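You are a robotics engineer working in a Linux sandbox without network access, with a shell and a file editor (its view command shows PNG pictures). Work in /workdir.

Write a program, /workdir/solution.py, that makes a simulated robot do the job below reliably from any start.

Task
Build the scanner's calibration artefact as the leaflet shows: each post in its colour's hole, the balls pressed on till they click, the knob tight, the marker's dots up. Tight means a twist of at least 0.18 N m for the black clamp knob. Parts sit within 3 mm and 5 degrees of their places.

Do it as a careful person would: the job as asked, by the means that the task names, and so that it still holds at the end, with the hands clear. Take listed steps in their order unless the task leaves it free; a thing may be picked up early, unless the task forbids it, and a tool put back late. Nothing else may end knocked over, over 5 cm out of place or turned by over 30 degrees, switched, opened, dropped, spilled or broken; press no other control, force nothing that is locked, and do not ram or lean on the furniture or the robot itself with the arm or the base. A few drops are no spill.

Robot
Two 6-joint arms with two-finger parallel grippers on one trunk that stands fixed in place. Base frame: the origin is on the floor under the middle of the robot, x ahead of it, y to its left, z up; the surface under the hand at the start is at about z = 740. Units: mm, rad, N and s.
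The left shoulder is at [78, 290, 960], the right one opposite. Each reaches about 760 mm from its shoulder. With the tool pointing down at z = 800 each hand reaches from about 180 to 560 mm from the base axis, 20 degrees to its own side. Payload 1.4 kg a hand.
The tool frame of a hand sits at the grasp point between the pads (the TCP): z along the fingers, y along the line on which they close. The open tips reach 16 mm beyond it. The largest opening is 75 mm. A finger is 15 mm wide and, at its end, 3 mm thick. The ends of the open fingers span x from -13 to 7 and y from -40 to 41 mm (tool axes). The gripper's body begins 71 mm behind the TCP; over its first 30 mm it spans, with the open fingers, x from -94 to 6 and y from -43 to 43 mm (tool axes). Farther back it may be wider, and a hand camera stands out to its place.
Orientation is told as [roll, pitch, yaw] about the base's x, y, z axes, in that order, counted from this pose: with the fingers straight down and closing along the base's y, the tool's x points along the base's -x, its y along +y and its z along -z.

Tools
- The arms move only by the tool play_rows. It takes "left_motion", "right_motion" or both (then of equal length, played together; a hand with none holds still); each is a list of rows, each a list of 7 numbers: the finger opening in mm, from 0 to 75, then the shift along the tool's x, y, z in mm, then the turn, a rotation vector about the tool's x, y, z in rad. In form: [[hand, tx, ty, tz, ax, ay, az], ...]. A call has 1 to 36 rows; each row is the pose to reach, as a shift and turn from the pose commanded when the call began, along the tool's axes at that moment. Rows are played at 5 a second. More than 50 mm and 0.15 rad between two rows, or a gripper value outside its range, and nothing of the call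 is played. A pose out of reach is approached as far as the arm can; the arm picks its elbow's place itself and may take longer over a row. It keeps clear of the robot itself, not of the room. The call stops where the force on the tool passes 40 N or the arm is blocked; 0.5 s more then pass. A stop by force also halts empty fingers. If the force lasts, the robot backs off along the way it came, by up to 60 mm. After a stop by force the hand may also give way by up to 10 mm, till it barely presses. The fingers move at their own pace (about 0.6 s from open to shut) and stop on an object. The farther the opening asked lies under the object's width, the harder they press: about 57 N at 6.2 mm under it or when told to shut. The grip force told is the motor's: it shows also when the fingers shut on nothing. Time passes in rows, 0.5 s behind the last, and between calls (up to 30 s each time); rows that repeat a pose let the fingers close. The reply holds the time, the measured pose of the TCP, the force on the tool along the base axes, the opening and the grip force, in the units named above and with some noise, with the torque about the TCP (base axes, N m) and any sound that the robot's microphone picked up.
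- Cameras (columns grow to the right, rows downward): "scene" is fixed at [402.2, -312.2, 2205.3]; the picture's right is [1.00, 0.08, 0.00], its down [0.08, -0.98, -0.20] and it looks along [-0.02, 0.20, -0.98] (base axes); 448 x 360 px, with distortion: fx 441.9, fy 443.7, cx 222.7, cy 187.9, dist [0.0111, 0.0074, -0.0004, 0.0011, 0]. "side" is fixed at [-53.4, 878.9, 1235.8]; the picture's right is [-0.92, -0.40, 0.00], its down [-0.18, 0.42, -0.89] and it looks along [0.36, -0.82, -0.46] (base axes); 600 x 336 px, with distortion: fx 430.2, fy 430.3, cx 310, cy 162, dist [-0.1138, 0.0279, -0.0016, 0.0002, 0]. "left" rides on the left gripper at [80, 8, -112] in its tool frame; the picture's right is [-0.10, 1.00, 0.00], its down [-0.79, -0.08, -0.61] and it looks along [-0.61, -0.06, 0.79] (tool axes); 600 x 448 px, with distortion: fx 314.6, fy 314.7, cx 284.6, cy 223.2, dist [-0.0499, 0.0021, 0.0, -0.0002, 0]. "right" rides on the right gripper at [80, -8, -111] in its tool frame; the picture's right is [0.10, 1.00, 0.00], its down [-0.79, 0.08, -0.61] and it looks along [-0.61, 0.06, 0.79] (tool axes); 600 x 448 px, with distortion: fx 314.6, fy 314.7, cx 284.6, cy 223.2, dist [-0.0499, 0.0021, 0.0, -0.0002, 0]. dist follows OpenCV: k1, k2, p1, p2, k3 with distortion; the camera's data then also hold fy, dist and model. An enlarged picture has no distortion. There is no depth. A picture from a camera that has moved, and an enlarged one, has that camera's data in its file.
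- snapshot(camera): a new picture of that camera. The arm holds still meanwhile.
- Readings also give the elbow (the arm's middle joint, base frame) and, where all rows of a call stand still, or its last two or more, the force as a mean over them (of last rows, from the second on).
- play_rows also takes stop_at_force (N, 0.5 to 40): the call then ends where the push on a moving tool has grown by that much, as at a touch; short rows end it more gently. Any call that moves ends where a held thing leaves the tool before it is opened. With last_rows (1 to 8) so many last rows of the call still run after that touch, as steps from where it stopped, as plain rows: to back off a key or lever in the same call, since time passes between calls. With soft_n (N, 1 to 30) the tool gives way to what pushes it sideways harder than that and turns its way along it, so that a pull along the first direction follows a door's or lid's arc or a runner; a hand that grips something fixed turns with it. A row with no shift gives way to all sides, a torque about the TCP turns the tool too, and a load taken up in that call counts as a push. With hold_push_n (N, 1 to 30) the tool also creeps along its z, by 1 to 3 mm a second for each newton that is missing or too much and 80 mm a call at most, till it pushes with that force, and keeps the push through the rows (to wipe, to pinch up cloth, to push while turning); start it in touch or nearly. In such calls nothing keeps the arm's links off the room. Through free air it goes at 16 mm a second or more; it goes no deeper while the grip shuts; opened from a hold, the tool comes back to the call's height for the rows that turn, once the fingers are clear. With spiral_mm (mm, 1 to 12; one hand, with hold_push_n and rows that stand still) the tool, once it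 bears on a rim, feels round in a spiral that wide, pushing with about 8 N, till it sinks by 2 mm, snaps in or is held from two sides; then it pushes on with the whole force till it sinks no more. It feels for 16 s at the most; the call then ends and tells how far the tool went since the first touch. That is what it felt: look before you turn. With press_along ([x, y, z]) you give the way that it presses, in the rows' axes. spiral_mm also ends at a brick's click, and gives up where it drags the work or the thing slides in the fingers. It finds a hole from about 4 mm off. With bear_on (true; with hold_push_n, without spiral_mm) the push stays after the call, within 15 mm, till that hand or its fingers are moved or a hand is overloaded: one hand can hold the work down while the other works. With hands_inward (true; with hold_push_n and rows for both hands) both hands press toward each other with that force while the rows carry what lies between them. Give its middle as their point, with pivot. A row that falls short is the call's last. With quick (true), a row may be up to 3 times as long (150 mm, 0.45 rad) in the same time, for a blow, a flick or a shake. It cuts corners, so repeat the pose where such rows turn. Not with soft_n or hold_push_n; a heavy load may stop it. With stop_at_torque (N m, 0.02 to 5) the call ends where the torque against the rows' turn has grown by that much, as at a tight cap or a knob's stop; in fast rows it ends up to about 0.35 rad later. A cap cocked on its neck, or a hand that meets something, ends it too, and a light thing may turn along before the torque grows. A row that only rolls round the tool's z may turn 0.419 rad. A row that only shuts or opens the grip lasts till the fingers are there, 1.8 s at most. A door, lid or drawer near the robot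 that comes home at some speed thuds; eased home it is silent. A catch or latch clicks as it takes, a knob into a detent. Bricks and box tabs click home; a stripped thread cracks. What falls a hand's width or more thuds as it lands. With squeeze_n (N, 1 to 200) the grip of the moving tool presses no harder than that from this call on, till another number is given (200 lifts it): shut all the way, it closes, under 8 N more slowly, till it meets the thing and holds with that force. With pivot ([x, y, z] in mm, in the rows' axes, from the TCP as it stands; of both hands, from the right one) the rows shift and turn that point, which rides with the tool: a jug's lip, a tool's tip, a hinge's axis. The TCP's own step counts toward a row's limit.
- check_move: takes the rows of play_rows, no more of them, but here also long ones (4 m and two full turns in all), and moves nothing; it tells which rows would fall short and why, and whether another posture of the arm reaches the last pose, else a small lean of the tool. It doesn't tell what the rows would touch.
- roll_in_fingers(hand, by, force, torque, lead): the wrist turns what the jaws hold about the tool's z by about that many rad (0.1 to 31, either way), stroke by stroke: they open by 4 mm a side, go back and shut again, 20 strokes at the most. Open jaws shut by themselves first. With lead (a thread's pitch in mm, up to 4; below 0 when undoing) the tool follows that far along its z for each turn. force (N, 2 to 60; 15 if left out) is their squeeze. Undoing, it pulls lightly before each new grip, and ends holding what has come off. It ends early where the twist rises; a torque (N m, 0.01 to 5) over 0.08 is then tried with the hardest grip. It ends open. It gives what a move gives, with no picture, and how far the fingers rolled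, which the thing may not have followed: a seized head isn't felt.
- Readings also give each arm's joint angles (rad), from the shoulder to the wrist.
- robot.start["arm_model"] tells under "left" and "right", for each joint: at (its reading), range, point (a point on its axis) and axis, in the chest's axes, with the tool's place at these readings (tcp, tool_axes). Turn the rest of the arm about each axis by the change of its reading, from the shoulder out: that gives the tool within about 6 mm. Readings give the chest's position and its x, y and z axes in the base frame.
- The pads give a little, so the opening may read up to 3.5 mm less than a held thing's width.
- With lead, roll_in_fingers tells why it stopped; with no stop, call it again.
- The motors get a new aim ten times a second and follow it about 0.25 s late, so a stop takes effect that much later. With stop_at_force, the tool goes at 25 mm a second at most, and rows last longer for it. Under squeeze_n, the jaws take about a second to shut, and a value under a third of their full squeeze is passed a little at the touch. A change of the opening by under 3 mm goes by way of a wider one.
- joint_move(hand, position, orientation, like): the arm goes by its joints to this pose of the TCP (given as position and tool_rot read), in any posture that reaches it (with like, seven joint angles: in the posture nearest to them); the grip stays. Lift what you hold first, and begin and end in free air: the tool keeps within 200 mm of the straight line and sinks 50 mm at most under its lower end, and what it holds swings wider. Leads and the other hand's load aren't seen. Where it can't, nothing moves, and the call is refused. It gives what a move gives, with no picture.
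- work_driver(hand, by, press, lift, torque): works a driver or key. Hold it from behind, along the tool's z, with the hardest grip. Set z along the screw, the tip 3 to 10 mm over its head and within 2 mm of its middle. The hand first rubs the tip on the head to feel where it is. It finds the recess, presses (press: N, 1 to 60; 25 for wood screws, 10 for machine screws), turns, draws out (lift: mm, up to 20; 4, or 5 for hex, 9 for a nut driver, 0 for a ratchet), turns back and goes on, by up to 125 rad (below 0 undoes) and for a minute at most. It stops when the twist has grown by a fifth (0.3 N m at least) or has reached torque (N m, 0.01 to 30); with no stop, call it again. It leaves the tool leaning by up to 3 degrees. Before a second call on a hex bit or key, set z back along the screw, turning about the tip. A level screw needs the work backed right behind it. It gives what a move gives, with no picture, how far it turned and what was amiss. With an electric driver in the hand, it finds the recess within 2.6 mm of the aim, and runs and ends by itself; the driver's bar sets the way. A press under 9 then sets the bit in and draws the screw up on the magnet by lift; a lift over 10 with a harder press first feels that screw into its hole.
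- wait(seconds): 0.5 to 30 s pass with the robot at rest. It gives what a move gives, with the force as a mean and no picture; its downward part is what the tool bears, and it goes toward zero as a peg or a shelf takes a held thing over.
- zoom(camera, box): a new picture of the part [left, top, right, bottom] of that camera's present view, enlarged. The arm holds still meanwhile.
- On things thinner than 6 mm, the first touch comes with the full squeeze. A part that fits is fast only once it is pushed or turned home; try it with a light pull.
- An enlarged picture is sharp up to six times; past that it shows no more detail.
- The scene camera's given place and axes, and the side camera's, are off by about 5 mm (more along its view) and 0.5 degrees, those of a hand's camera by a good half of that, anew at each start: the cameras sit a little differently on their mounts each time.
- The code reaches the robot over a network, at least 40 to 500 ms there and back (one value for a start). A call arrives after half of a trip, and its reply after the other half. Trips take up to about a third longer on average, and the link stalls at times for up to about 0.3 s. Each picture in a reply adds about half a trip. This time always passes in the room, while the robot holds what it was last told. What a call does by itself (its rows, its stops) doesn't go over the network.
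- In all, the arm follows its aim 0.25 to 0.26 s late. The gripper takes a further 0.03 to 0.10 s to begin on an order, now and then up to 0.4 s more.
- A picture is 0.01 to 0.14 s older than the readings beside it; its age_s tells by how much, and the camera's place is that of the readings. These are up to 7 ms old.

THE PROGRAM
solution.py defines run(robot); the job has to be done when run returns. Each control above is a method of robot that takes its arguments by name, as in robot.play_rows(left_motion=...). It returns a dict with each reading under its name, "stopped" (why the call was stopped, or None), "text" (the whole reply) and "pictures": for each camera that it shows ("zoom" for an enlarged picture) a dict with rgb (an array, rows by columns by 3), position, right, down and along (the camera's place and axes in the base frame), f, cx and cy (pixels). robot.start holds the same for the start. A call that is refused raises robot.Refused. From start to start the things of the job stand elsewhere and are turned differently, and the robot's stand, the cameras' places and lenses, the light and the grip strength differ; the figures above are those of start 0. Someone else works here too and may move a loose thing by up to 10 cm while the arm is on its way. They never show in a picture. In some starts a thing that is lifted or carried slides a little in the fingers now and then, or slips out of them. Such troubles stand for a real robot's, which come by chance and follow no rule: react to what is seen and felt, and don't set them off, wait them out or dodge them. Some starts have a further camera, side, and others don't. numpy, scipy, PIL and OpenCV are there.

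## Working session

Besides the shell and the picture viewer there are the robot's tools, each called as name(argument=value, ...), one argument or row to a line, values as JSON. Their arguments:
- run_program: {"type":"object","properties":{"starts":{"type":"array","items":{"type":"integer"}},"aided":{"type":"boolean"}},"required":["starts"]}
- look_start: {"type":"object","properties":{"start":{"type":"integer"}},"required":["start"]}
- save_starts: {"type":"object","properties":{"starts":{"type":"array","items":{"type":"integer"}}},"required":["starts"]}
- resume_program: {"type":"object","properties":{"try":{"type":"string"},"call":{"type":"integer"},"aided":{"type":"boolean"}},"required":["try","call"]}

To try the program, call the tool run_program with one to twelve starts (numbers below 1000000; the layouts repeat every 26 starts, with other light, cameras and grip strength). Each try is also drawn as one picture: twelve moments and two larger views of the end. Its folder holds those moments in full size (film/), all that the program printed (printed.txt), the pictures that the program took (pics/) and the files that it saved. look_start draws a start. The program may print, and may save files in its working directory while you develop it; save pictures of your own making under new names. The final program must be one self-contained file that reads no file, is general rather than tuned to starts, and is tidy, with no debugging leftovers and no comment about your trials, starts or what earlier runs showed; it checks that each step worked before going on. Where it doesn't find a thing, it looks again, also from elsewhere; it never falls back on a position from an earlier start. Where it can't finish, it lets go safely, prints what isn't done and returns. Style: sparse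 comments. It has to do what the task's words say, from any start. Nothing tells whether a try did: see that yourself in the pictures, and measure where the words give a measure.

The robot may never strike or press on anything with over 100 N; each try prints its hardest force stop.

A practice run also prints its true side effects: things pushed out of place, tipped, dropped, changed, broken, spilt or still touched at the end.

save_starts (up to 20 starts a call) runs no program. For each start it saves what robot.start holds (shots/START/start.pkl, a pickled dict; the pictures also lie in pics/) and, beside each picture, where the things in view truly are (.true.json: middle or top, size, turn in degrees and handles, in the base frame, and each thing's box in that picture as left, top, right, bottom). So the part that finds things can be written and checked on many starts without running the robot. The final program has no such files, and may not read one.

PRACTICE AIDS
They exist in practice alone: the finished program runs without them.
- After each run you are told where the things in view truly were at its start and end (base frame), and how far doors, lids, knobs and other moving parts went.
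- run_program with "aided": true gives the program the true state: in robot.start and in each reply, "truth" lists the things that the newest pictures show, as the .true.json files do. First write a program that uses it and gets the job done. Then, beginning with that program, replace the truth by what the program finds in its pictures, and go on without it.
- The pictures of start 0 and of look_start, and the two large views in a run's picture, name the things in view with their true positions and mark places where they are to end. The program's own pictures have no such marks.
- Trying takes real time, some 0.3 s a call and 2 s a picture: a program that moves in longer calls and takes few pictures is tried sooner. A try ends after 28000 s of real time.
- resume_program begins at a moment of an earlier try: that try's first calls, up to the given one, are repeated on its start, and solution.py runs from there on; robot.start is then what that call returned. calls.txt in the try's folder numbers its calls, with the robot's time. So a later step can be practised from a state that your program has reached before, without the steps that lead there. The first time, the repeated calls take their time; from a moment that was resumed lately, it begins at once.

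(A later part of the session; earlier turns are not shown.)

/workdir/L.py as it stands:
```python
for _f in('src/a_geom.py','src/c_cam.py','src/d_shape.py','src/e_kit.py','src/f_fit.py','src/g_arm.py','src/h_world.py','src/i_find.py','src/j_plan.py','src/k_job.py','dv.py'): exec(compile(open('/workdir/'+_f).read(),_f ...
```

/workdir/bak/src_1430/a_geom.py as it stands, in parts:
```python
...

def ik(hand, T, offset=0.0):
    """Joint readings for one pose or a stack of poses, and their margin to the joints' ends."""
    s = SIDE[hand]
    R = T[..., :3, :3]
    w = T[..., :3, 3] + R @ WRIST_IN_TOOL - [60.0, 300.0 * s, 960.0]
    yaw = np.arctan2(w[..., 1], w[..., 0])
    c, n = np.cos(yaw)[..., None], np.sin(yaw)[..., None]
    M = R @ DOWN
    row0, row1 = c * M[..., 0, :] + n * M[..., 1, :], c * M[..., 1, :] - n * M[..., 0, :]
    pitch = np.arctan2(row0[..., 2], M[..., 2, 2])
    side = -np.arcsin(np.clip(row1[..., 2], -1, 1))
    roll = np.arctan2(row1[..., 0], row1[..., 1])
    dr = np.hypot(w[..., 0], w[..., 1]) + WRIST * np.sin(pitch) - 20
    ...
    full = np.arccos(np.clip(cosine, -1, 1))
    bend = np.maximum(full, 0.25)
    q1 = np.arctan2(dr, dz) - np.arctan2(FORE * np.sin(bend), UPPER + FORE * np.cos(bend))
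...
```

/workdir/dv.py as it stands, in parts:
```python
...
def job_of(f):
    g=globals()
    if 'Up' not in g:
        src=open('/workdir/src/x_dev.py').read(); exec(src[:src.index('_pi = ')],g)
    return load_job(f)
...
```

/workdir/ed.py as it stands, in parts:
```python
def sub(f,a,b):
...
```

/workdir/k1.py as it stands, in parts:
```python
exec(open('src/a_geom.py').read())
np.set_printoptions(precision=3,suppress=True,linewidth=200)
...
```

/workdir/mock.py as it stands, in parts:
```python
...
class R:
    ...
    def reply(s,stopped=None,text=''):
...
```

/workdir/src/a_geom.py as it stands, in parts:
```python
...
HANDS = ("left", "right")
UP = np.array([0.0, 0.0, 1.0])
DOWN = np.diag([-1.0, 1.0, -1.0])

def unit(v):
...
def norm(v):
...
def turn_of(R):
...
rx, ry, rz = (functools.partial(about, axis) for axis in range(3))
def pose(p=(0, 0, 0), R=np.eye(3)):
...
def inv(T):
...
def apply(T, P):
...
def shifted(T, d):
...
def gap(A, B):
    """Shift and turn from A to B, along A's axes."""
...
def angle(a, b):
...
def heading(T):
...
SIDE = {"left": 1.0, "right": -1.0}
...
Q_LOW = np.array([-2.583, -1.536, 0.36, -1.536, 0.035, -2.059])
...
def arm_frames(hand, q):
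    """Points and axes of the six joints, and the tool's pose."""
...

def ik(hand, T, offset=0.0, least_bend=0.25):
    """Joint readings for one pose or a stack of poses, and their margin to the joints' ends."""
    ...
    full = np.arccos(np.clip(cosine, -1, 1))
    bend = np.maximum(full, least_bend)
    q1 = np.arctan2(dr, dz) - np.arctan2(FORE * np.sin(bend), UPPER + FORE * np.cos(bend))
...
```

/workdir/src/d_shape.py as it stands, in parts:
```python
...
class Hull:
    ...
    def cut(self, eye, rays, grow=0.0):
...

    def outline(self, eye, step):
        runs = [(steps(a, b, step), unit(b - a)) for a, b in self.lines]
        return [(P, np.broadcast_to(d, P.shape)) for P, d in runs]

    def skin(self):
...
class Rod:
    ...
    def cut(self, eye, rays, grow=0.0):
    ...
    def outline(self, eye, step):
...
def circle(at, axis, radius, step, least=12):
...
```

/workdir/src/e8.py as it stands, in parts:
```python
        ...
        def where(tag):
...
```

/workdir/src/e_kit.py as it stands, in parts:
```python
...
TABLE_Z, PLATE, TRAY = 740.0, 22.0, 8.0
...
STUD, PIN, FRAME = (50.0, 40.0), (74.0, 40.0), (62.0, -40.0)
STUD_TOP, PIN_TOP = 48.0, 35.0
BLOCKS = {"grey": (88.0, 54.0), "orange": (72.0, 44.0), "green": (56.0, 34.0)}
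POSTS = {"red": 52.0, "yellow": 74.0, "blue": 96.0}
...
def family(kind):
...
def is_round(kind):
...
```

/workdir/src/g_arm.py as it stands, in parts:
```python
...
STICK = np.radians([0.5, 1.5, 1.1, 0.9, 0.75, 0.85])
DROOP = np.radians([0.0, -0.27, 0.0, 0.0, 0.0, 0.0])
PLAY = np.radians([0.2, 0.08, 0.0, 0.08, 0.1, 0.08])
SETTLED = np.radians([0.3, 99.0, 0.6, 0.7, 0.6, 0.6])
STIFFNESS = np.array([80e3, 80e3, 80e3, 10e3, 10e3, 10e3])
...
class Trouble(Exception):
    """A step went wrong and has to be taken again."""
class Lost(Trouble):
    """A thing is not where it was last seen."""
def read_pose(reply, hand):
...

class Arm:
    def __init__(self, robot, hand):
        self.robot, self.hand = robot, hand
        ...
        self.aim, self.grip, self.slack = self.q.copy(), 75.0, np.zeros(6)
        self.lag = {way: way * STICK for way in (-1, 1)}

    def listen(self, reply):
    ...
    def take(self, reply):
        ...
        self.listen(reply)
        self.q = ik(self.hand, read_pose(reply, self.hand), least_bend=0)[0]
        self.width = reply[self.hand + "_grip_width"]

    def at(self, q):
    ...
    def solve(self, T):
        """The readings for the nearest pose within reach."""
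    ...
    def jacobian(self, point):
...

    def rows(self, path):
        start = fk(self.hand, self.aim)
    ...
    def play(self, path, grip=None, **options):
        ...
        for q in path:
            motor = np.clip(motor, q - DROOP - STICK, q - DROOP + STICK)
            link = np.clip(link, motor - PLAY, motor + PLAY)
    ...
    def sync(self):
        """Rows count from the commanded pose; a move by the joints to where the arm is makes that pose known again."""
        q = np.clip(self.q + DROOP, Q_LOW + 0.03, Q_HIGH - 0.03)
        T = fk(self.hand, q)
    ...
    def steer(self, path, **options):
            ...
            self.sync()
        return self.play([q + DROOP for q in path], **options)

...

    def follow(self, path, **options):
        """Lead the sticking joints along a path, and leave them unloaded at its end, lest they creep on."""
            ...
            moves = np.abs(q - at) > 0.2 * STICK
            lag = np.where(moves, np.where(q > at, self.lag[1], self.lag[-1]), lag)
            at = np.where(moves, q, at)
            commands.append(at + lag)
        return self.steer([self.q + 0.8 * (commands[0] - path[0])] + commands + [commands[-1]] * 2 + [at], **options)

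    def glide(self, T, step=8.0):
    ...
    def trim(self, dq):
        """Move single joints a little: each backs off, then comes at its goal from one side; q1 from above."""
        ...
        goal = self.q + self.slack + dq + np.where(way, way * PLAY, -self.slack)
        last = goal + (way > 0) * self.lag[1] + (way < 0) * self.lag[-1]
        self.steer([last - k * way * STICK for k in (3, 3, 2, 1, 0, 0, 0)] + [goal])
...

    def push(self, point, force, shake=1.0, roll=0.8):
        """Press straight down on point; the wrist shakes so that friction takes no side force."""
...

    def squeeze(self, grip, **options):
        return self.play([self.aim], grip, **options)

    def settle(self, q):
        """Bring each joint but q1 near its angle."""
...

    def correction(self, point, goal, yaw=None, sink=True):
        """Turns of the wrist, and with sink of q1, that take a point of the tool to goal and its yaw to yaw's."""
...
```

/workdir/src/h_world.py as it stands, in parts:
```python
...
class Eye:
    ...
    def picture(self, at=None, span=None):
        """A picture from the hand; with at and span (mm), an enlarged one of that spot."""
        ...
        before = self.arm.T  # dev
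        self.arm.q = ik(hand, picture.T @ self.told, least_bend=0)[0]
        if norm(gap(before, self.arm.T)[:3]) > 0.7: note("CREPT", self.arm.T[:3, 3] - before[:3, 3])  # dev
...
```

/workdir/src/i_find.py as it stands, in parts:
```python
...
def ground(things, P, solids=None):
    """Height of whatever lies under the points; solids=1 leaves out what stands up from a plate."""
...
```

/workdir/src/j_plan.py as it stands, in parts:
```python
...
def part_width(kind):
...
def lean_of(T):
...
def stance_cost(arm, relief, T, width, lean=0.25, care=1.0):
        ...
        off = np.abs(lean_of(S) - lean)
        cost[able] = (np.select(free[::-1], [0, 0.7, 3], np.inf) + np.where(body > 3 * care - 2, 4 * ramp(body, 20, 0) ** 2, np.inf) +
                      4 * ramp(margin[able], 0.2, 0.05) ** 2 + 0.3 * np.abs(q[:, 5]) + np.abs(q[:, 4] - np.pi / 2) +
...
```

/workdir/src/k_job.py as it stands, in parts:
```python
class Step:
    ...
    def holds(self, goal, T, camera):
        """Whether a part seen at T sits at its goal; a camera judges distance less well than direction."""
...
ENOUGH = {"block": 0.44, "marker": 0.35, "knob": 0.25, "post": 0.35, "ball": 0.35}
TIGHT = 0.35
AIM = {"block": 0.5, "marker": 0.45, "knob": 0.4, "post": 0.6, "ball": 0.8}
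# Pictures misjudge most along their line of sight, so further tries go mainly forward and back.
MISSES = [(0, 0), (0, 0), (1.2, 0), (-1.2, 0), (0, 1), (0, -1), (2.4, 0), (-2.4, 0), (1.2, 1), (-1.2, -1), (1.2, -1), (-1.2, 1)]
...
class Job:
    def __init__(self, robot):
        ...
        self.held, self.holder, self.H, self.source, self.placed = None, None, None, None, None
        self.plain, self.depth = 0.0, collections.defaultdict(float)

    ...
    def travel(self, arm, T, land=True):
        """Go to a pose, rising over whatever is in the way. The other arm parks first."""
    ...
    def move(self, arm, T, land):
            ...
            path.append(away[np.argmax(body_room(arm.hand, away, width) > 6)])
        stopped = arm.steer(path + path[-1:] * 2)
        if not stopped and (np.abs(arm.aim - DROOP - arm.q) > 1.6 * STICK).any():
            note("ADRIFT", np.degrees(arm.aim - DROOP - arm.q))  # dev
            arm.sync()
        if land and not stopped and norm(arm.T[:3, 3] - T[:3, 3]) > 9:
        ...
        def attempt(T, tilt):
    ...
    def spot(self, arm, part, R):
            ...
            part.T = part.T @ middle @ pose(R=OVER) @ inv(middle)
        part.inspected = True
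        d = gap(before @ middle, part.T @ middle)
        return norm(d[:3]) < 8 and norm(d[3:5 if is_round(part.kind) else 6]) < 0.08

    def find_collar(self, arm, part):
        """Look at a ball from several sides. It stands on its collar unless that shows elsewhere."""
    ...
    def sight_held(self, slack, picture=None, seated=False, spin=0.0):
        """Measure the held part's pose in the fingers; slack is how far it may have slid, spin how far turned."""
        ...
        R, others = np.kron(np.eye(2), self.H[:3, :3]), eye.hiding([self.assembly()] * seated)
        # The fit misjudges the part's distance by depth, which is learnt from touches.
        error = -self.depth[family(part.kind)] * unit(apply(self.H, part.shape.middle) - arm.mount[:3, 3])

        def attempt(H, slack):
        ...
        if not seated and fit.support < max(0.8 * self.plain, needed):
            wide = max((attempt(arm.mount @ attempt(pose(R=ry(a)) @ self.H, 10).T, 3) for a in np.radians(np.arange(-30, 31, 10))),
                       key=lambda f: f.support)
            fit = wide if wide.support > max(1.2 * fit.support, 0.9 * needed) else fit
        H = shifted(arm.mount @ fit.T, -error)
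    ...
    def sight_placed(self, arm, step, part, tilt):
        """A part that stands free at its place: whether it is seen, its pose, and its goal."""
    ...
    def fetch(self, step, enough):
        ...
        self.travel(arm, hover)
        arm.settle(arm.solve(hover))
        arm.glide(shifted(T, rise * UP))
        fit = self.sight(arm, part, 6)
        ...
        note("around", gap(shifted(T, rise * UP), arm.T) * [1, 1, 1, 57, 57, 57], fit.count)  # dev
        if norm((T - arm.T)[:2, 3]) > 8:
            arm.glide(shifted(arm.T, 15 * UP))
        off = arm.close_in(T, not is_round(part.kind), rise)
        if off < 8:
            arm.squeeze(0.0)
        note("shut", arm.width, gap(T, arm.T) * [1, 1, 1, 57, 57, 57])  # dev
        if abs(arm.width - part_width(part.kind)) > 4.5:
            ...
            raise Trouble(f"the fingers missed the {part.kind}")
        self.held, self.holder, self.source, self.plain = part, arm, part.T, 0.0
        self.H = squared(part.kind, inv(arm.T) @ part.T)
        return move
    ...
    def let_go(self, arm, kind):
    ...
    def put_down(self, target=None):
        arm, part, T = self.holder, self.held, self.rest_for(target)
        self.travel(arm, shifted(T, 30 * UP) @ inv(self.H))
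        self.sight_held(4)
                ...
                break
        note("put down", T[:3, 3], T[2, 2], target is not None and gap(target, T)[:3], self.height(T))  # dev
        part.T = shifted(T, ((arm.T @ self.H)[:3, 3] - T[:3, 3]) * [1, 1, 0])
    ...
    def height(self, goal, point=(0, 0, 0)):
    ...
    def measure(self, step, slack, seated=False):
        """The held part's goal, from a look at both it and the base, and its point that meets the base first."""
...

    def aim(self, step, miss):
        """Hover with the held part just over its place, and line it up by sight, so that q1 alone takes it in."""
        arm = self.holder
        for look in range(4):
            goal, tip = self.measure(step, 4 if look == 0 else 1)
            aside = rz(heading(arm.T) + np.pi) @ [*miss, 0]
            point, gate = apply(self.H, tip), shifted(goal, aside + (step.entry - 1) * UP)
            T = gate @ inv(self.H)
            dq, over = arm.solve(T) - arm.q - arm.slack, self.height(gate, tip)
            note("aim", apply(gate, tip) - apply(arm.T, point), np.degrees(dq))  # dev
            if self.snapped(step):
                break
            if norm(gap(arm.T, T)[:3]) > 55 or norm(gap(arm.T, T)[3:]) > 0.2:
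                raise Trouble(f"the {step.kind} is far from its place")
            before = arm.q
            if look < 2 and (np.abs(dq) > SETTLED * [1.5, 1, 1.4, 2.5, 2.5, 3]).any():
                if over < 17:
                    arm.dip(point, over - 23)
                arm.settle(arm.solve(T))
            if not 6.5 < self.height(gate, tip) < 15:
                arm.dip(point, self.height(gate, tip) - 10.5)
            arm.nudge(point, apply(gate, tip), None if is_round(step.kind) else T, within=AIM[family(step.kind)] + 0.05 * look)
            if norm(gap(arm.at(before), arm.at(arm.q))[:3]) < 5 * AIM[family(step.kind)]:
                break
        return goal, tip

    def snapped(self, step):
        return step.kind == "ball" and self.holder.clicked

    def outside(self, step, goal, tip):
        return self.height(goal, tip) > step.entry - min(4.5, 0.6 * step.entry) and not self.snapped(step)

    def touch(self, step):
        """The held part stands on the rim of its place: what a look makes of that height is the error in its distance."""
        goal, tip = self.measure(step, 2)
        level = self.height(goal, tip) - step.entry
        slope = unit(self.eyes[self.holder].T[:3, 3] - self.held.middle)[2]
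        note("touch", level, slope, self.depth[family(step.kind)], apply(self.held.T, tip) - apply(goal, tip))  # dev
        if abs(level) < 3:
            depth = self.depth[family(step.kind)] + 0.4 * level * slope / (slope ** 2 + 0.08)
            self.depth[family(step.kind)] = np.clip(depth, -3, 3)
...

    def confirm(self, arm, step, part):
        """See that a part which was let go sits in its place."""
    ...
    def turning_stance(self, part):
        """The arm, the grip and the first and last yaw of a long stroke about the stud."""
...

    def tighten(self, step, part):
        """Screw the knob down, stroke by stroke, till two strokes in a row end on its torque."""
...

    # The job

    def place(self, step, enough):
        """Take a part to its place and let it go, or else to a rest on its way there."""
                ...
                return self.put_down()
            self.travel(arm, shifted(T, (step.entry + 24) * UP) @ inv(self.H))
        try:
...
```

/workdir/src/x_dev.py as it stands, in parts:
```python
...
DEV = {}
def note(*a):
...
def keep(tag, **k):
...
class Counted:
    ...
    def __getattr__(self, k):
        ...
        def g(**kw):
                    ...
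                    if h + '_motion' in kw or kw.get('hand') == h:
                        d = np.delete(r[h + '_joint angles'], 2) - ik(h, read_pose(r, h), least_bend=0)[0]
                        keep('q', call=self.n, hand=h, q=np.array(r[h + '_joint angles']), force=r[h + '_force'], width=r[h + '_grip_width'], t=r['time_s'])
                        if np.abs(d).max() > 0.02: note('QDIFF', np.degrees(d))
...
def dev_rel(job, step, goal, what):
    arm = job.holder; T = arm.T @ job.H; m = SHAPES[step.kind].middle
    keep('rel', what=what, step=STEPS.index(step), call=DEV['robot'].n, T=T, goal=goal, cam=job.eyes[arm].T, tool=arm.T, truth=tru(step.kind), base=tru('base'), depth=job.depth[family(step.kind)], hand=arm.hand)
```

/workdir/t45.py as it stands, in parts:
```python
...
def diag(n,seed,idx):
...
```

```bash
cd /workdir && cp -r src bak/src_1530 && cat > /tmp/e.py <<'EOF'
exec(open('/workdir/ed.py').read())
G='g_arm.py'
sub(G,"DROOP = np.radians([0.0, -0.27, 0.0, 0.0, 0.0, 0.0])\n","DROOP = np.radians([0.0, -0.27, -0.3, 0.0, 0.0, 0.0])\nDOUBT = STICK[:, None, None] ** 2 * np.diag([0.4, 0.2]) ** 2\n")
sub(G,"""class Arm:
""","""def joints_at(hand, T, guess):
    \"\"\"Joint angles for a pose that was read, kept near a guess: a stretched arm's pose alone tells them poorly.\"\"\"
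    points, axes, S = arm_frames(hand, guess)
    J = np.vstack([np.cross(axes, S[:3, 3] - points).T / 0.1, axes.T / 0.001])
    error = np.r_[(T - S)[:3, 3] / 0.1, turn_of(T @ inv(S)) / 0.001]
    return guess + np.linalg.solve(J.T @ J + np.eye(6) / 0.0015 ** 2, J.T @ error)


class Arm:
""")
sub(G,"        self.lag = {way: way * STICK for way in (-1, 1)}\n","        self.droop, self.stick, self.doubt = DROOP.copy(), STICK.copy(), DOUBT.copy()\n")
sub(G,"ik(self.hand, read_pose(reply, self.hand), least_bend=0)[0]","joints_at(self.hand, read_pose(reply, self.hand), np.delete(reply[self.hand + \"_joint angles\"], 2))")
sub(G,"""    def rows(self, path):""","""    def lever(self, point):
        \"\"\"How far a point of the tool sinks per radian of q1.\"\"\"
        return abs(self.jacobian(apply(self.T, point))[2, 1])

    def raised(self, T, height):
        \"\"\"The pose from which q1 alone lowers the tool by about height to T.\"\"\"
        return self.at(self.solve(T) - np.eye(6)[1] * height / norm(T[:2, 3] - [60, 300 * SIDE[self.hand]]))

    def adapt(self, way, goal):
        \"\"\"Learn how much joints droop and stick, from how they missed a goal that they came at one way.\"\"\"
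        self.forget(0.02)
        effect = np.c_[np.abs(way), way]
        spread = (self.doubt * effect[:, None]).sum(2)
        gain = spread / ((spread * effect).sum(1, keepdims=True) + np.radians(0.2) ** 2)
        droop, stick = gain.T * np.clip(goal - self.q, -STICK, STICK)
        self.doubt -= gain[:, :, None] * spread[:, None]
        self.droop = np.clip(self.droop + droop, DROOP - 1.4 * STICK, DROOP + 1.4 * STICK)
        self.stick = np.clip(self.stick + stick, 0.5 * STICK, 1.5 * STICK)

    def forget(self, share):
        \"\"\"What was learnt fades, as posture and load change.\"\"\"
        self.droop += share * (DROOP - self.droop)
        self.stick += share * (STICK - self.stick) / 4
        self.doubt += share * (DOUBT - self.doubt)

    def rows(self, path):""")
sub(G,"np.clip(motor, q - DROOP - STICK, q - DROOP + STICK)","np.clip(motor, q - self.droop - self.stick, q - self.droop + self.stick)")
sub(G,"q = np.clip(self.q + DROOP, Q_LOW","q = np.clip(self.q + self.droop, Q_LOW")
sub(G,"[q + DROOP for q in path]","[q + self.droop for q in path]")
sub(G,"lag = np.where(moves, np.where(q > at, self.lag[1], self.lag[-1]), lag)","lag = np.where(moves, np.sign(q - at) * self.stick, lag)")
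sub(G,"def follow(self, path, **options):","def follow(self, path):")
sub(G,"[commands[-1]] * 2 + [at], **options)","[commands[-1]] * 2 + [at])")
cut(G,"        last = goal + (way > 0)","    def push(","""        back, last = goal - way * (self.stick + STICK), goal + way * self.stick
        stopped = self.steer([back, *np.linspace(back, last, 4), last, last, goal])
        keep('trim', hand=self.hand, way=way, err=self.q - goal, lag=last - goal + self.droop, call=DEV['robot'].n)  # dev
        if not stopped:
            self.adapt(way, goal)

""")
cut(G,"    def push(","    def squeeze(","""    def push(self, point, force, shake=True, roll=0.8):
        \"\"\"Press straight down on a point of the tool; the joints shake so that their friction takes no side force.\"\"\"
        q = self.q - force / 0.88 * self.jacobian(apply(self.T, point))[2] / STIFFNESS
        beats = [q + self.stick * [0, b, -a * b, k * a, k * b, k * b * roll]
                 for k in (1.7, 1.4, 1.1) for a, b in ((1, 1), (-1, 1), (-1, -1), (1, -1))]
        self.steer([(self.q + q) / 2, q] + beats * shake + [q, q])

    def relax(self):
        return self.play([self.q + self.droop] * 2)

""")
cut(G,"    def settle(","    def correction(","""    def settle(self, T, clear=0):
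        \"\"\"Bring each joint but q1 near its angle at pose T, staying clear above that. Tells whether any had to move.\"\"\"
        q = self.solve(T)
        for n in range(4):
            dq = q - self.q - self.slack
            over = min(self.T[2, 3] - T[2, 3], dq[1] * self.lever(ORIGIN))
            dq *= np.abs(dq) > SETTLED
            if not dq.any():
                break
            if clear and over < clear:
                self.dip(ORIGIN, over - clear - 6)
            self.trim(dq)
        return n > 0

""")
cut(G,"    def correction(",None,"""    def correction(self, point, goal, yaw=None):
        \"\"\"Turns of the wrist and q1 that take a point of the tool to goal and its yaw to yaw's, and their sizes in mm.\"\"\"
        p = apply(self.T, point)
        J = self.jacobian(p)
        rows, joints = ([0, 1, 2], [1, 3, 4]) if yaw is None else ([0, 1, 2, 5], [1, 3, 4, 5])
        error = np.r_[goal - p, 0, 0, 0 if yaw is None else turn_of(yaw @ inv(self.T))[2]]
        dq = np.zeros(6)
        dq[joints] = np.linalg.solve(J[np.ix_(rows, joints)], error[rows])
        level = J[:2, :5] - np.outer(J[:2, 1], J[2, :5] / J[2, 1])
        return dq, np.abs(dq) * np.r_[np.linalg.norm(level, axis=0), 60]

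    def nudge(self, point, goal, yaw, within):
        \"\"\"Trim the wrist till q1 alone would take a point of the tool to goal.\"\"\"
        for n in range(9):
            dq, size = self.correction(point, goal, yaw)
            dq *= size > within * (1 + n / 8)
            if not dq.any():
                break
            self.trim(np.clip(dq, -0.05, 0.05))

    def dip(self, point, depth, touch=False):
        \"\"\"Lower a point of the tool by depth with q1 alone, or raise it; to touch there, go a little farther.\"\"\"
        way, dq = np.eye(6)[1] * (np.sign(depth) or 1), abs(depth) / self.lever(point) + 0.012 * touch
        goal, lag = self.q + way * dq, self.stick[1]
        steps = [0.8 * lag, *(lag + dq * np.array([0.25, 0.5, 0.75, 1, 1, 1])), dq]
        if not self.steer([self.q + way * step for step in steps]) and not touch and dq > 0.012:
            self.adapt(way, goal)

    def close_in(self, T, turned):
        \"\"\"Bring the open fingers down to T, and to its yaw if turned. Tells how far off they stay.\"\"\"
        for n in range(5):
            dq, size = self.correction(ORIGIN, T[:3, 3], T if turned else None)
            if norm(self.T[:3, 3] - T[:3, 3]) < 2.2 + 0.4 * n and size[5] < 2:
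                break
            if np.abs(dq[3:5]).max() > 0.04:
                dq = self.solve(T) - self.q - self.slack
            self.trim(dq * (np.abs(dq) > [0.004, 0, 0.007, 0.004, 0.005, 0.015]))
        return norm(self.T[:3, 3] - T[:3, 3])
""")
sub('a_geom.py',"UP = np.array([0.0, 0.0, 1.0])\n","ORIGIN, UP = np.zeros(3), np.array([0.0, 0.0, 1.0])\n")
sub('a_geom.py',"def ik(hand, T, offset=0.0, least_bend=0.25):","def ik(hand, T, offset=0.0):")
sub('a_geom.py',"np.maximum(full, least_bend)","np.maximum(full, 0.25)")
sub('h_world.py',"ik(hand, picture.T @ self.told, least_bend=0)[0]","joints_at(hand, picture.T @ self.told, self.arm.q)")
sub('x_dev.py',"ik(h, read_pose(r, h), least_bend=0)[0]","joints_at(h, read_pose(r, h), np.delete(r[h + '_joint angles'], 2))")
sub('x_dev.py',"t=r['time_s'])","t=r['time_s'], d=d, torque=r[h + '_torque'], rows=kw.get(h + '_motion', [])[-1:])")
sub('x_dev.py',"depth=job.depth[family(step.kind)]","depth=job.depth")
sub('d_shape.py',"""    def outline(self, eye, step):
        runs = [circle(""","""    def outline(self, eye, step):
        if self.high - self.low < 1 and unit(eye - self.at - self.high * UP)[2] < 0.13:
            return []
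        runs = [circle(""")
sub('j_plan.py',"np.where(body > 3 * care - 2,","np.where(body > np.interp(care, (-0.6, 0, 1), (-4, -1, 7)),")

K='k_job.py'
sub(K,"TIGHT = 0.35\n","DEPTH = {\"marker\": -1.2, \"post\": -0.8}\n")
sub(K,"self.plain, self.depth = 0.0, collections.defaultdict(float)","self.plain, self.depth = 0.0, 0.0")
sub(K,"""        stopped = arm.steer(path + path[-1:] * 2)
        if not stopped and (np.abs(arm.aim - DROOP - arm.q) > 1.6 * STICK).any():
            note("ADRIFT", np.degrees(arm.aim - DROOP - arm.q))  # dev
""","""        arm.forget(0.7)
        stopped = arm.steer(path + path[-1:] * 2)
        if not stopped and (np.abs(path[-1] - arm.q) > 1.8 * STICK).any():
            note("ADRIFT", np.degrees(path[-1] - arm.q))  # dev
""")
sub(K,"""        part.inspected = True
        d = gap(before @ middle""","""        self.level(arm, part, before)
        part.inspected = True
        d = gap(before @ middle""")
sub(K,"""    def find_collar(""","""    def level(self, arm, part, before):
        \"\"\"Take up this arm's error in height here, by the ground under a part or else by its height as known before.\"\"\"
        P, moved = apply(part.T, part.shape.skin), part.middle - apply(before, part.shape.middle)
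        z = ground(self.fixed + [self.base], np.vstack([P + d for d in circle(ORIGIN, UP, 10, 99, 4)[0]]), 1)
        same = norm(moved[:2]) < 16 and angle(part.T[:3, 2], before[:3, 2]) < 0.1
        error = P[:, 2].min() - z[0] if np.ptp(z) < 1 else moved[2] * same
        note("level", error, np.ptp(z), same)  # dev
        if abs(error) < 14 and z.min() < TABLE_Z + PLATE - 1:
            arm.shift, part.T = arm.shift - error * UP, shifted(part.T, -error * UP)

    def find_collar(""")
sub(K,"""        # The fit misjudges the part's distance by depth, which is learnt from touches.
        error = -self.depth[family(part.kind)] *""","""        # The fit misjudges the part's distance by depth.
        error = -self.depth *""")
sub(K,"""            wide = max((attempt(arm.mount @ attempt(pose(R=ry(a)) @ self.H, 10).T, 3) for a in np.radians(np.arange(-30, 31, 10))),
                       key=lambda f: f.support)
""","""            starts = [pose(-slid * arm.T[2, :3] * [1, 0, 1], ry(a)) @ self.H for a in np.radians(np.arange(-30, 31, 10)) for slid in (0, 13)]
            wide = max((attempt(arm.mount @ attempt(H, 10).T, 3) for H in starts), key=lambda f: f.support)
""")
sub(K,"        arm.settle(arm.solve(hover))\n","        arm.settle(hover)\n")
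sub(K,"""        if norm((T - arm.T)[:2, 3]) > 8:
            arm.glide(shifted(arm.T, 15 * UP))
        off = arm.close_in(T, not is_round(part.kind), rise)
        if off < 8:
            arm.squeeze(0.0)
""","""        if norm((T - arm.T)[:2, 3]) > 10:
            arm.glide(shifted(arm.T, 15 * UP))
            arm.glide(shifted(T, 15 * UP))
        if arm.close_in(T, not is_round(part.kind)) < 8:
            arm.squeeze(0.0)
""")
sub(K,"""        self.held, self.holder, self.source, self.plain = part, arm, part.T, 0.0
""","""        self.held, self.holder, self.source = part, arm, part.T
        self.plain, self.depth = 0.0, DEPTH.get(family(part.kind), 0.0)
""")
cut(K,"        self.travel(arm, shifted(T, 30 * UP) @ inv(self.H))",'        note("put down"',"""        self.travel(arm, arm.raised(T @ inv(self.H), 28))
        self.sight_held(4)
        arm.settle(T @ inv(self.H), 16)
        for depth in (2, 9):
            arm.dip(self.H[:3, 3], self.height(T) + depth, touch=True)
            if self.height(T) > -depth:
                break
""")
cut(K,"    def aim(self","    def confirm(","""    def aim(self, step, miss):
        \"\"\"Hover with the held part just over its place, and line it up by sight, so that q1 alone takes it in.\"\"\"
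        arm, within = self.holder, AIM[family(step.kind)]
        for look in range(6):
            goal, tip = self.measure(step, 4 if look == 0 else 1)
            gate = shifted(goal, rz(heading(arm.T) + np.pi) @ [*miss, step.entry - 1])
            T, point, target = gate @ inv(self.H), apply(self.H, tip), apply(gate, tip)
            yaw = None if is_round(step.kind) else T
            dq = arm.correction(point, target, yaw)[0]
            tilt = angle((arm.at(arm.q + arm.slack + dq) @ self.H)[:3, 2], gate[:3, 2])
            note("aim", target - apply(arm.T, point), np.degrees(dq), np.degrees(tilt))  # dev
            if self.snapped(step):
                break
            if norm(gap(arm.T, T)[:3]) > 60 or norm(gap(arm.T, T)[3:]) > 0.26:
                raise Trouble(f"the {step.kind} is far from its place")
            if look < 3 and tilt > (0.05 if step.kind == "ball" else 0.024) * (1 + look / 4) and arm.settle(T, 17):
                continue
            before, clear = arm.q, 6.5 + 4 * abs(np.sin(lean_of(T)))
            over = min(self.height(gate, tip), dq[1] * arm.lever(point))
            if not clear < over < clear + 9:
                arm.dip(point, over - clear - 4)
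            arm.nudge(point, target, yaw, within + 0.04 * look)
            if norm(gap(arm.at(before), arm.at(arm.q))[:3]) < (5 + look) * within:
                break
        return goal

    def snapped(self, step):
        return step.kind == "ball" and self.holder.clicked

    def sink(self, step, goal):
        \"\"\"Work the held part down into its place; where it sticks, the wrist wiggles under a light push.\"\"\"
        arm, stuck, end = self.holder, 0, KNOB_RISE * (step.kind == "knob")
        for _ in range(14):
            before = self.height(goal)
            inside = before < step.entry - 5
            if before < end + 2 or stuck > 1 + 2 * inside or self.snapped(step):
                break
            if inside and before > end + 9:
                arm.glide(shifted(arm.T, -min(before + 2, 16) * UP), 4)
            if before - self.height(goal) < 4:
                arm.push(self.H[:3, 3], 4 + stuck, roll=0.8 if is_round(step.kind) else 1.0 + 0.4 * stuck)
                arm.relax()
            stuck += before - self.height(goal) < 0.7
            note("sink", self.height(goal) - step.entry, self.height(goal), stuck)  # dev
            dev_rel(self, step, goal, "shaken")  # dev

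    def press(self, step):
        for force in step.forces:
            if force == step.forces[0] or not self.snapped(step):
                self.holder.push(self.H[:3, 3], force, shake=force < 14)
                note("pressed", force)  # dev
        self.holder.relax()

    def back_out(self, step, level):
        \"\"\"Lift the held part off its place. A post on the rim shows by its seeming level how its distance is misjudged.\"\"\"
        arm = self.holder
        slope = unit(self.eyes[arm].T[:3, 3] - self.held.middle)[2]
        note("touch", level, slope, self.depth)  # dev
        if level < -4:
            return arm.glide(shifted(arm.T, (12 - level) * UP))
        if level < 4 and family(step.kind) == "post":
            self.depth = np.clip(self.depth + 0.5 * level * slope / (slope ** 2 + 0.08), -4, 3)
        arm.dip(self.H[:3, 3], min(level, 0) - 11)

    def seat(self, step, goal=None):
        \"\"\"Put the held part in its place, unless it has engaged at goal already; it is still held afterwards.\"\"\"
        arm, arm.clicked = self.holder, False
        for miss in MISSES:
            if goal is None:
                goal = self.aim(step, miss)
                if not self.snapped(step):
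                    arm.dip(self.H[:3, 3], self.height(goal) - step.entry + 6, touch=True)
                note("pecked", (arm.T @ self.H - goal)[:3, 3] - step.entry * UP)  # dev
                dev_rel(self, step, goal, "pecked")  # dev
            self.sink(step, goal)
            if self.height(goal) < min(8, step.entry - 3):
                self.press(step)
            if self.snapped(step):
                return
            goal, _ = self.measure(step, 3, seated=True)
            level = self.height(goal) - step.entry
            note("IN PLACE?", gap(goal, self.held.T) * [1, 1, 1, 57, 57, 57], step.holds(goal, self.held.T, self.eyes[arm].T))  # dev
            if level < -3.8 if step.kind == "knob" else step.kind != "ball" and step.holds(goal, self.held.T, self.eyes[arm].T):
                return
            self.back_out(step, level)
            goal = None
        arm.barred.append(arm.T)
        raise Trouble(f"the {step.kind} does not go in")

""")
cut(K,"    def tighten(","    # The job","""    def grasp_knob(self, arm, step, part, hold):
        \"\"\"Shut the fingers on the knob on its stud; hold is the tool's pose about its foot. Returns where that foot is.\"\"\"
        seen, T, goal = self.sight_placed(arm, step, part, 0.01)
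        if not seen or norm((T - goal)[:2, 3]) > 7:
            return None
        part.T = pose(goal[:3, 3] + np.clip(T[2, 3] - goal[2, 3], 0, KNOB_RISE) * UP)
        if norm((part.T @ hold - arm.T)[:3, 3]) > 3.5 and arm.close_in(part.T @ hold, False) > 8:
            raise Trouble("the fingers do not get round the knob")
        arm.squeeze(0.0)
        if abs(arm.width - part_width("knob")) > 4:
            raise Trouble("the fingers missed the knob")
        return part.T[:3, 3]

    def tighten(self, step, part):
        \"\"\"Screw the knob down, feeling its torque. Once it resists, a new grip goes on in small turns till it is tight.\"\"\"
        arm, G, first, last = self.turning_stance(part)
        note("turning", arm.hand, np.degrees([first, last, np.arccos(-G[2, 2])]))  # dev
        arm.grip, hard, turned = 50, 0, 0.0
        self.travel(arm, pose(part.T[:3, 3] + 40 * UP, rz(first)) @ G)

        def sweep(start, end, sink):
            yaws = np.linspace(start, end, 2 + int(abs(end - start) / 0.11))[1:, None]
            return arm.follow(arm.solve(pose(foot - sink * (first - yaws) / (first - last) * UP, rz(yaws[:, 0])) @ G))

        while turned < 10 * 2 * np.pi and hard < 9:
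            foot, yaw = self.grasp_knob(arm, step, part, pose(R=rz(first)) @ G), first
            if foot is None:
                if turned:
                    raise Trouble("the hand has lost sight of the knob")
                self.placed = None
                raise Lost("the knob has left the stud")
            while yaw > last + 0.1:
                start, yaw = yaw, max(last, yaw - (0.25 if hard else 0.75))
                stopped, torque = sweep(start, yaw, 3.0), arm.reply[arm.hand + "_torque"][2]
                turned += start - yaw
                note("stroke", np.degrees(first - yaw), np.degrees(turned), torque, hard, stopped or "")  # dev
                if hard and not stopped and torque > max(0.42 - 0.06 * hard, 0.22):
                    self.let_go(arm, "knob")
                    return arm
                hard = hard + 1 if stopped or torque > 0.22 else 0
                if stopped or hard == 1:
                    break
            arm.relax()
            arm.squeeze(50)
            sweep(yaw, first, 0.0)
        raise Trouble("the knob does not get tight")

""")
sub(K,"self.travel(arm, shifted(T, (step.entry + 24) * UP) @ inv(self.H))","self.travel(arm, arm.raised(shifted(T, step.entry * UP) @ inv(self.H), 24))")
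sub('e_kit.py',"STUD_TOP, PIN_TOP = 48.0, 35.0\n","STUD_TOP, PIN_TOP, KNOB_RISE = 48.0, 35.0, 5.5\n")
EOF
python3 /tmp/e.py && ./build.sh $(cat lib.txt) z_run.py && grep -n "np.zeros(3)" src/[a-k]_*.py; cat mock.py
```

```text
src/a_geom.py:13:ORIGIN, UP = np.zeros(3), np.array([0.0, 0.0, 1.0])
src/g_arm.py:38:        self.offset, self.shift, self.mount = np.zeros(6), np.zeros(3), nominal_mount(hand)
src/h_world.py:135:    ring = circle(np.zeros(3), centre, 1.0, 0.07)[0]
src/i_find.py:99:        z = ground(supports, foot + circle(np.zeros(3), UP, 5, 5, 8)[0], 1)
src/j_plan.py:146:    sides, ring = ConvexHull(corners[:, :2]).equations, circle(np.zeros(3), UP, 16, 6)[0]
# offline smoke test: ideal kinematics, fits return their guess
import sys,os,types,pickle,json,time
src=open('/workdir/solution.py').read(); os.makedirs('/tmp/mock',exist_ok=True)
n=int(sys.argv[1]); ST=pickle.load(open(f'/workdir/shots/{n}/start.pkl','rb')); FOUND=pickle.load(open(f'/workdir/sv/found{n}.pkl','rb')); os.chdir('/tmp/mock')
exec(compile(src,'solution.py','exec'))
class Fit:
    def __init__(s,pictures,shape,guess,sigma,others=(),search=0.0): s.pictures,s.shape,s.others,s.T,s.support=pictures,shape,others,guess,0.7
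def wide_fit(p,shape,guess,others,*a): return Fit([p],shape,guess,0,others)
def survey(self):
    F=[Thing(k,T) for k,T in FOUND]; self.fixed,self.base,self.loose=F[:3],F[3],F[4:]; DEV['job']=self
Job.survey=survey
Step.holds=lambda *a:True
dots_amiss=lambda f:False
Fit.count=99
edge_votes=colour_votes=lambda f,w:np.zeros(len(w))
class R:
    class Refused(Exception): pass
    start=ST
    def __init__(s):
        s.cmd={h:read_pose(ST,h) for h in HANDS}; s.q={h:ik(h,s.cmd[h])[0] for h in HANDS}; s.w={h:75. for h in HANDS}; s.strokes=0; s.rows=0
        s.mount={h:inv(s.cmd[h])@View(ST['pictures'][h]).T for h in HANDS}
    def reply(s,stopped=None,text=''):
        r=dict(stopped=stopped,text=text,time_s=0)
        for h in HANDS:
            T=fk(h,s.q[h]); r.update({h+'_position':T[:3,3],h+'_tool_rot':Rotation.from_matrix(T[:3,:3]@DOWN).as_euler('xyz'),h+'_grip_width':s.w[h],h+'_joint angles':np.insert(s.q[h],2,0),h+'_force':np.zeros(3),h+'_torque':np.zeros(3)})
        return r
    def play_rows(s,left_motion=None,right_motion=None,**o):
        h='left' if left_motion else 'right'; rows=left_motion or right_motion; assert len(rows)<=36; A=s.cmd[h]; job=DEV.get('job'); text=''; stop=None; s.rows+=len(rows)+2.5
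        for row in rows:
            T=A@twist(np.array(row[1:])); d=gap(s.cmd[h],T); assert norm(d[:3])<50 and norm(d[3:])<.15 and 0<=row[0]<=75; s.cmd[h]=T; q,m=ik(h,T); assert m>-.05,(m,q)
            s.q[h]=np.clip(s.q[h],q-DROOP-STICK,q-DROOP+STICK)
        s.w[h]=rows[-1][0]
        if s.w[h]==0:
            p=job.placed or min(job.loose,key=lambda t:t.shape.distance(apply(inv(t.T),fk(h,s.q[h])[:3,3]))); s.w[h]=part_width(p.kind)-1
            if job.held: s.w[h]=part_width(job.held.kind)-1
        f=sys._getframe(4).f_code.co_name
        if f=='push': text='heard: snap'
        if 'stop_at_torque' in o:
            s.strokes+=1
            if s.strokes>4: stop='the torque grew'; s.cmd[h]=A; s.q[h]=ik(h,A)[0]
        return s.reply(stop,text)
    def joint_move(s,hand,position,orientation,like):
        s.cmd[hand]=pose(position,Rotation.from_euler('xyz',orientation).as_matrix()@DOWN); return s.reply()
    def pic(s,h):
        T=fk(h,s.q[h])@s.mount[h]; return dict(ST['pictures'][h],position=T[:3,3],right=T[:3,0],down=T[:3,1],along=T[:3,2])
    def snapshot(s,camera): return dict(pictures={camera:s.pic(camera)},text='')
    def zoom(s,camera,box): return dict(pictures={'zoom':s.pic(camera)},text='')
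t=time.time(); r=R(); run(r); print(DEV['robot'].n,'calls',r.rows/5,'s', round(time.time()-t),'cpu')
```

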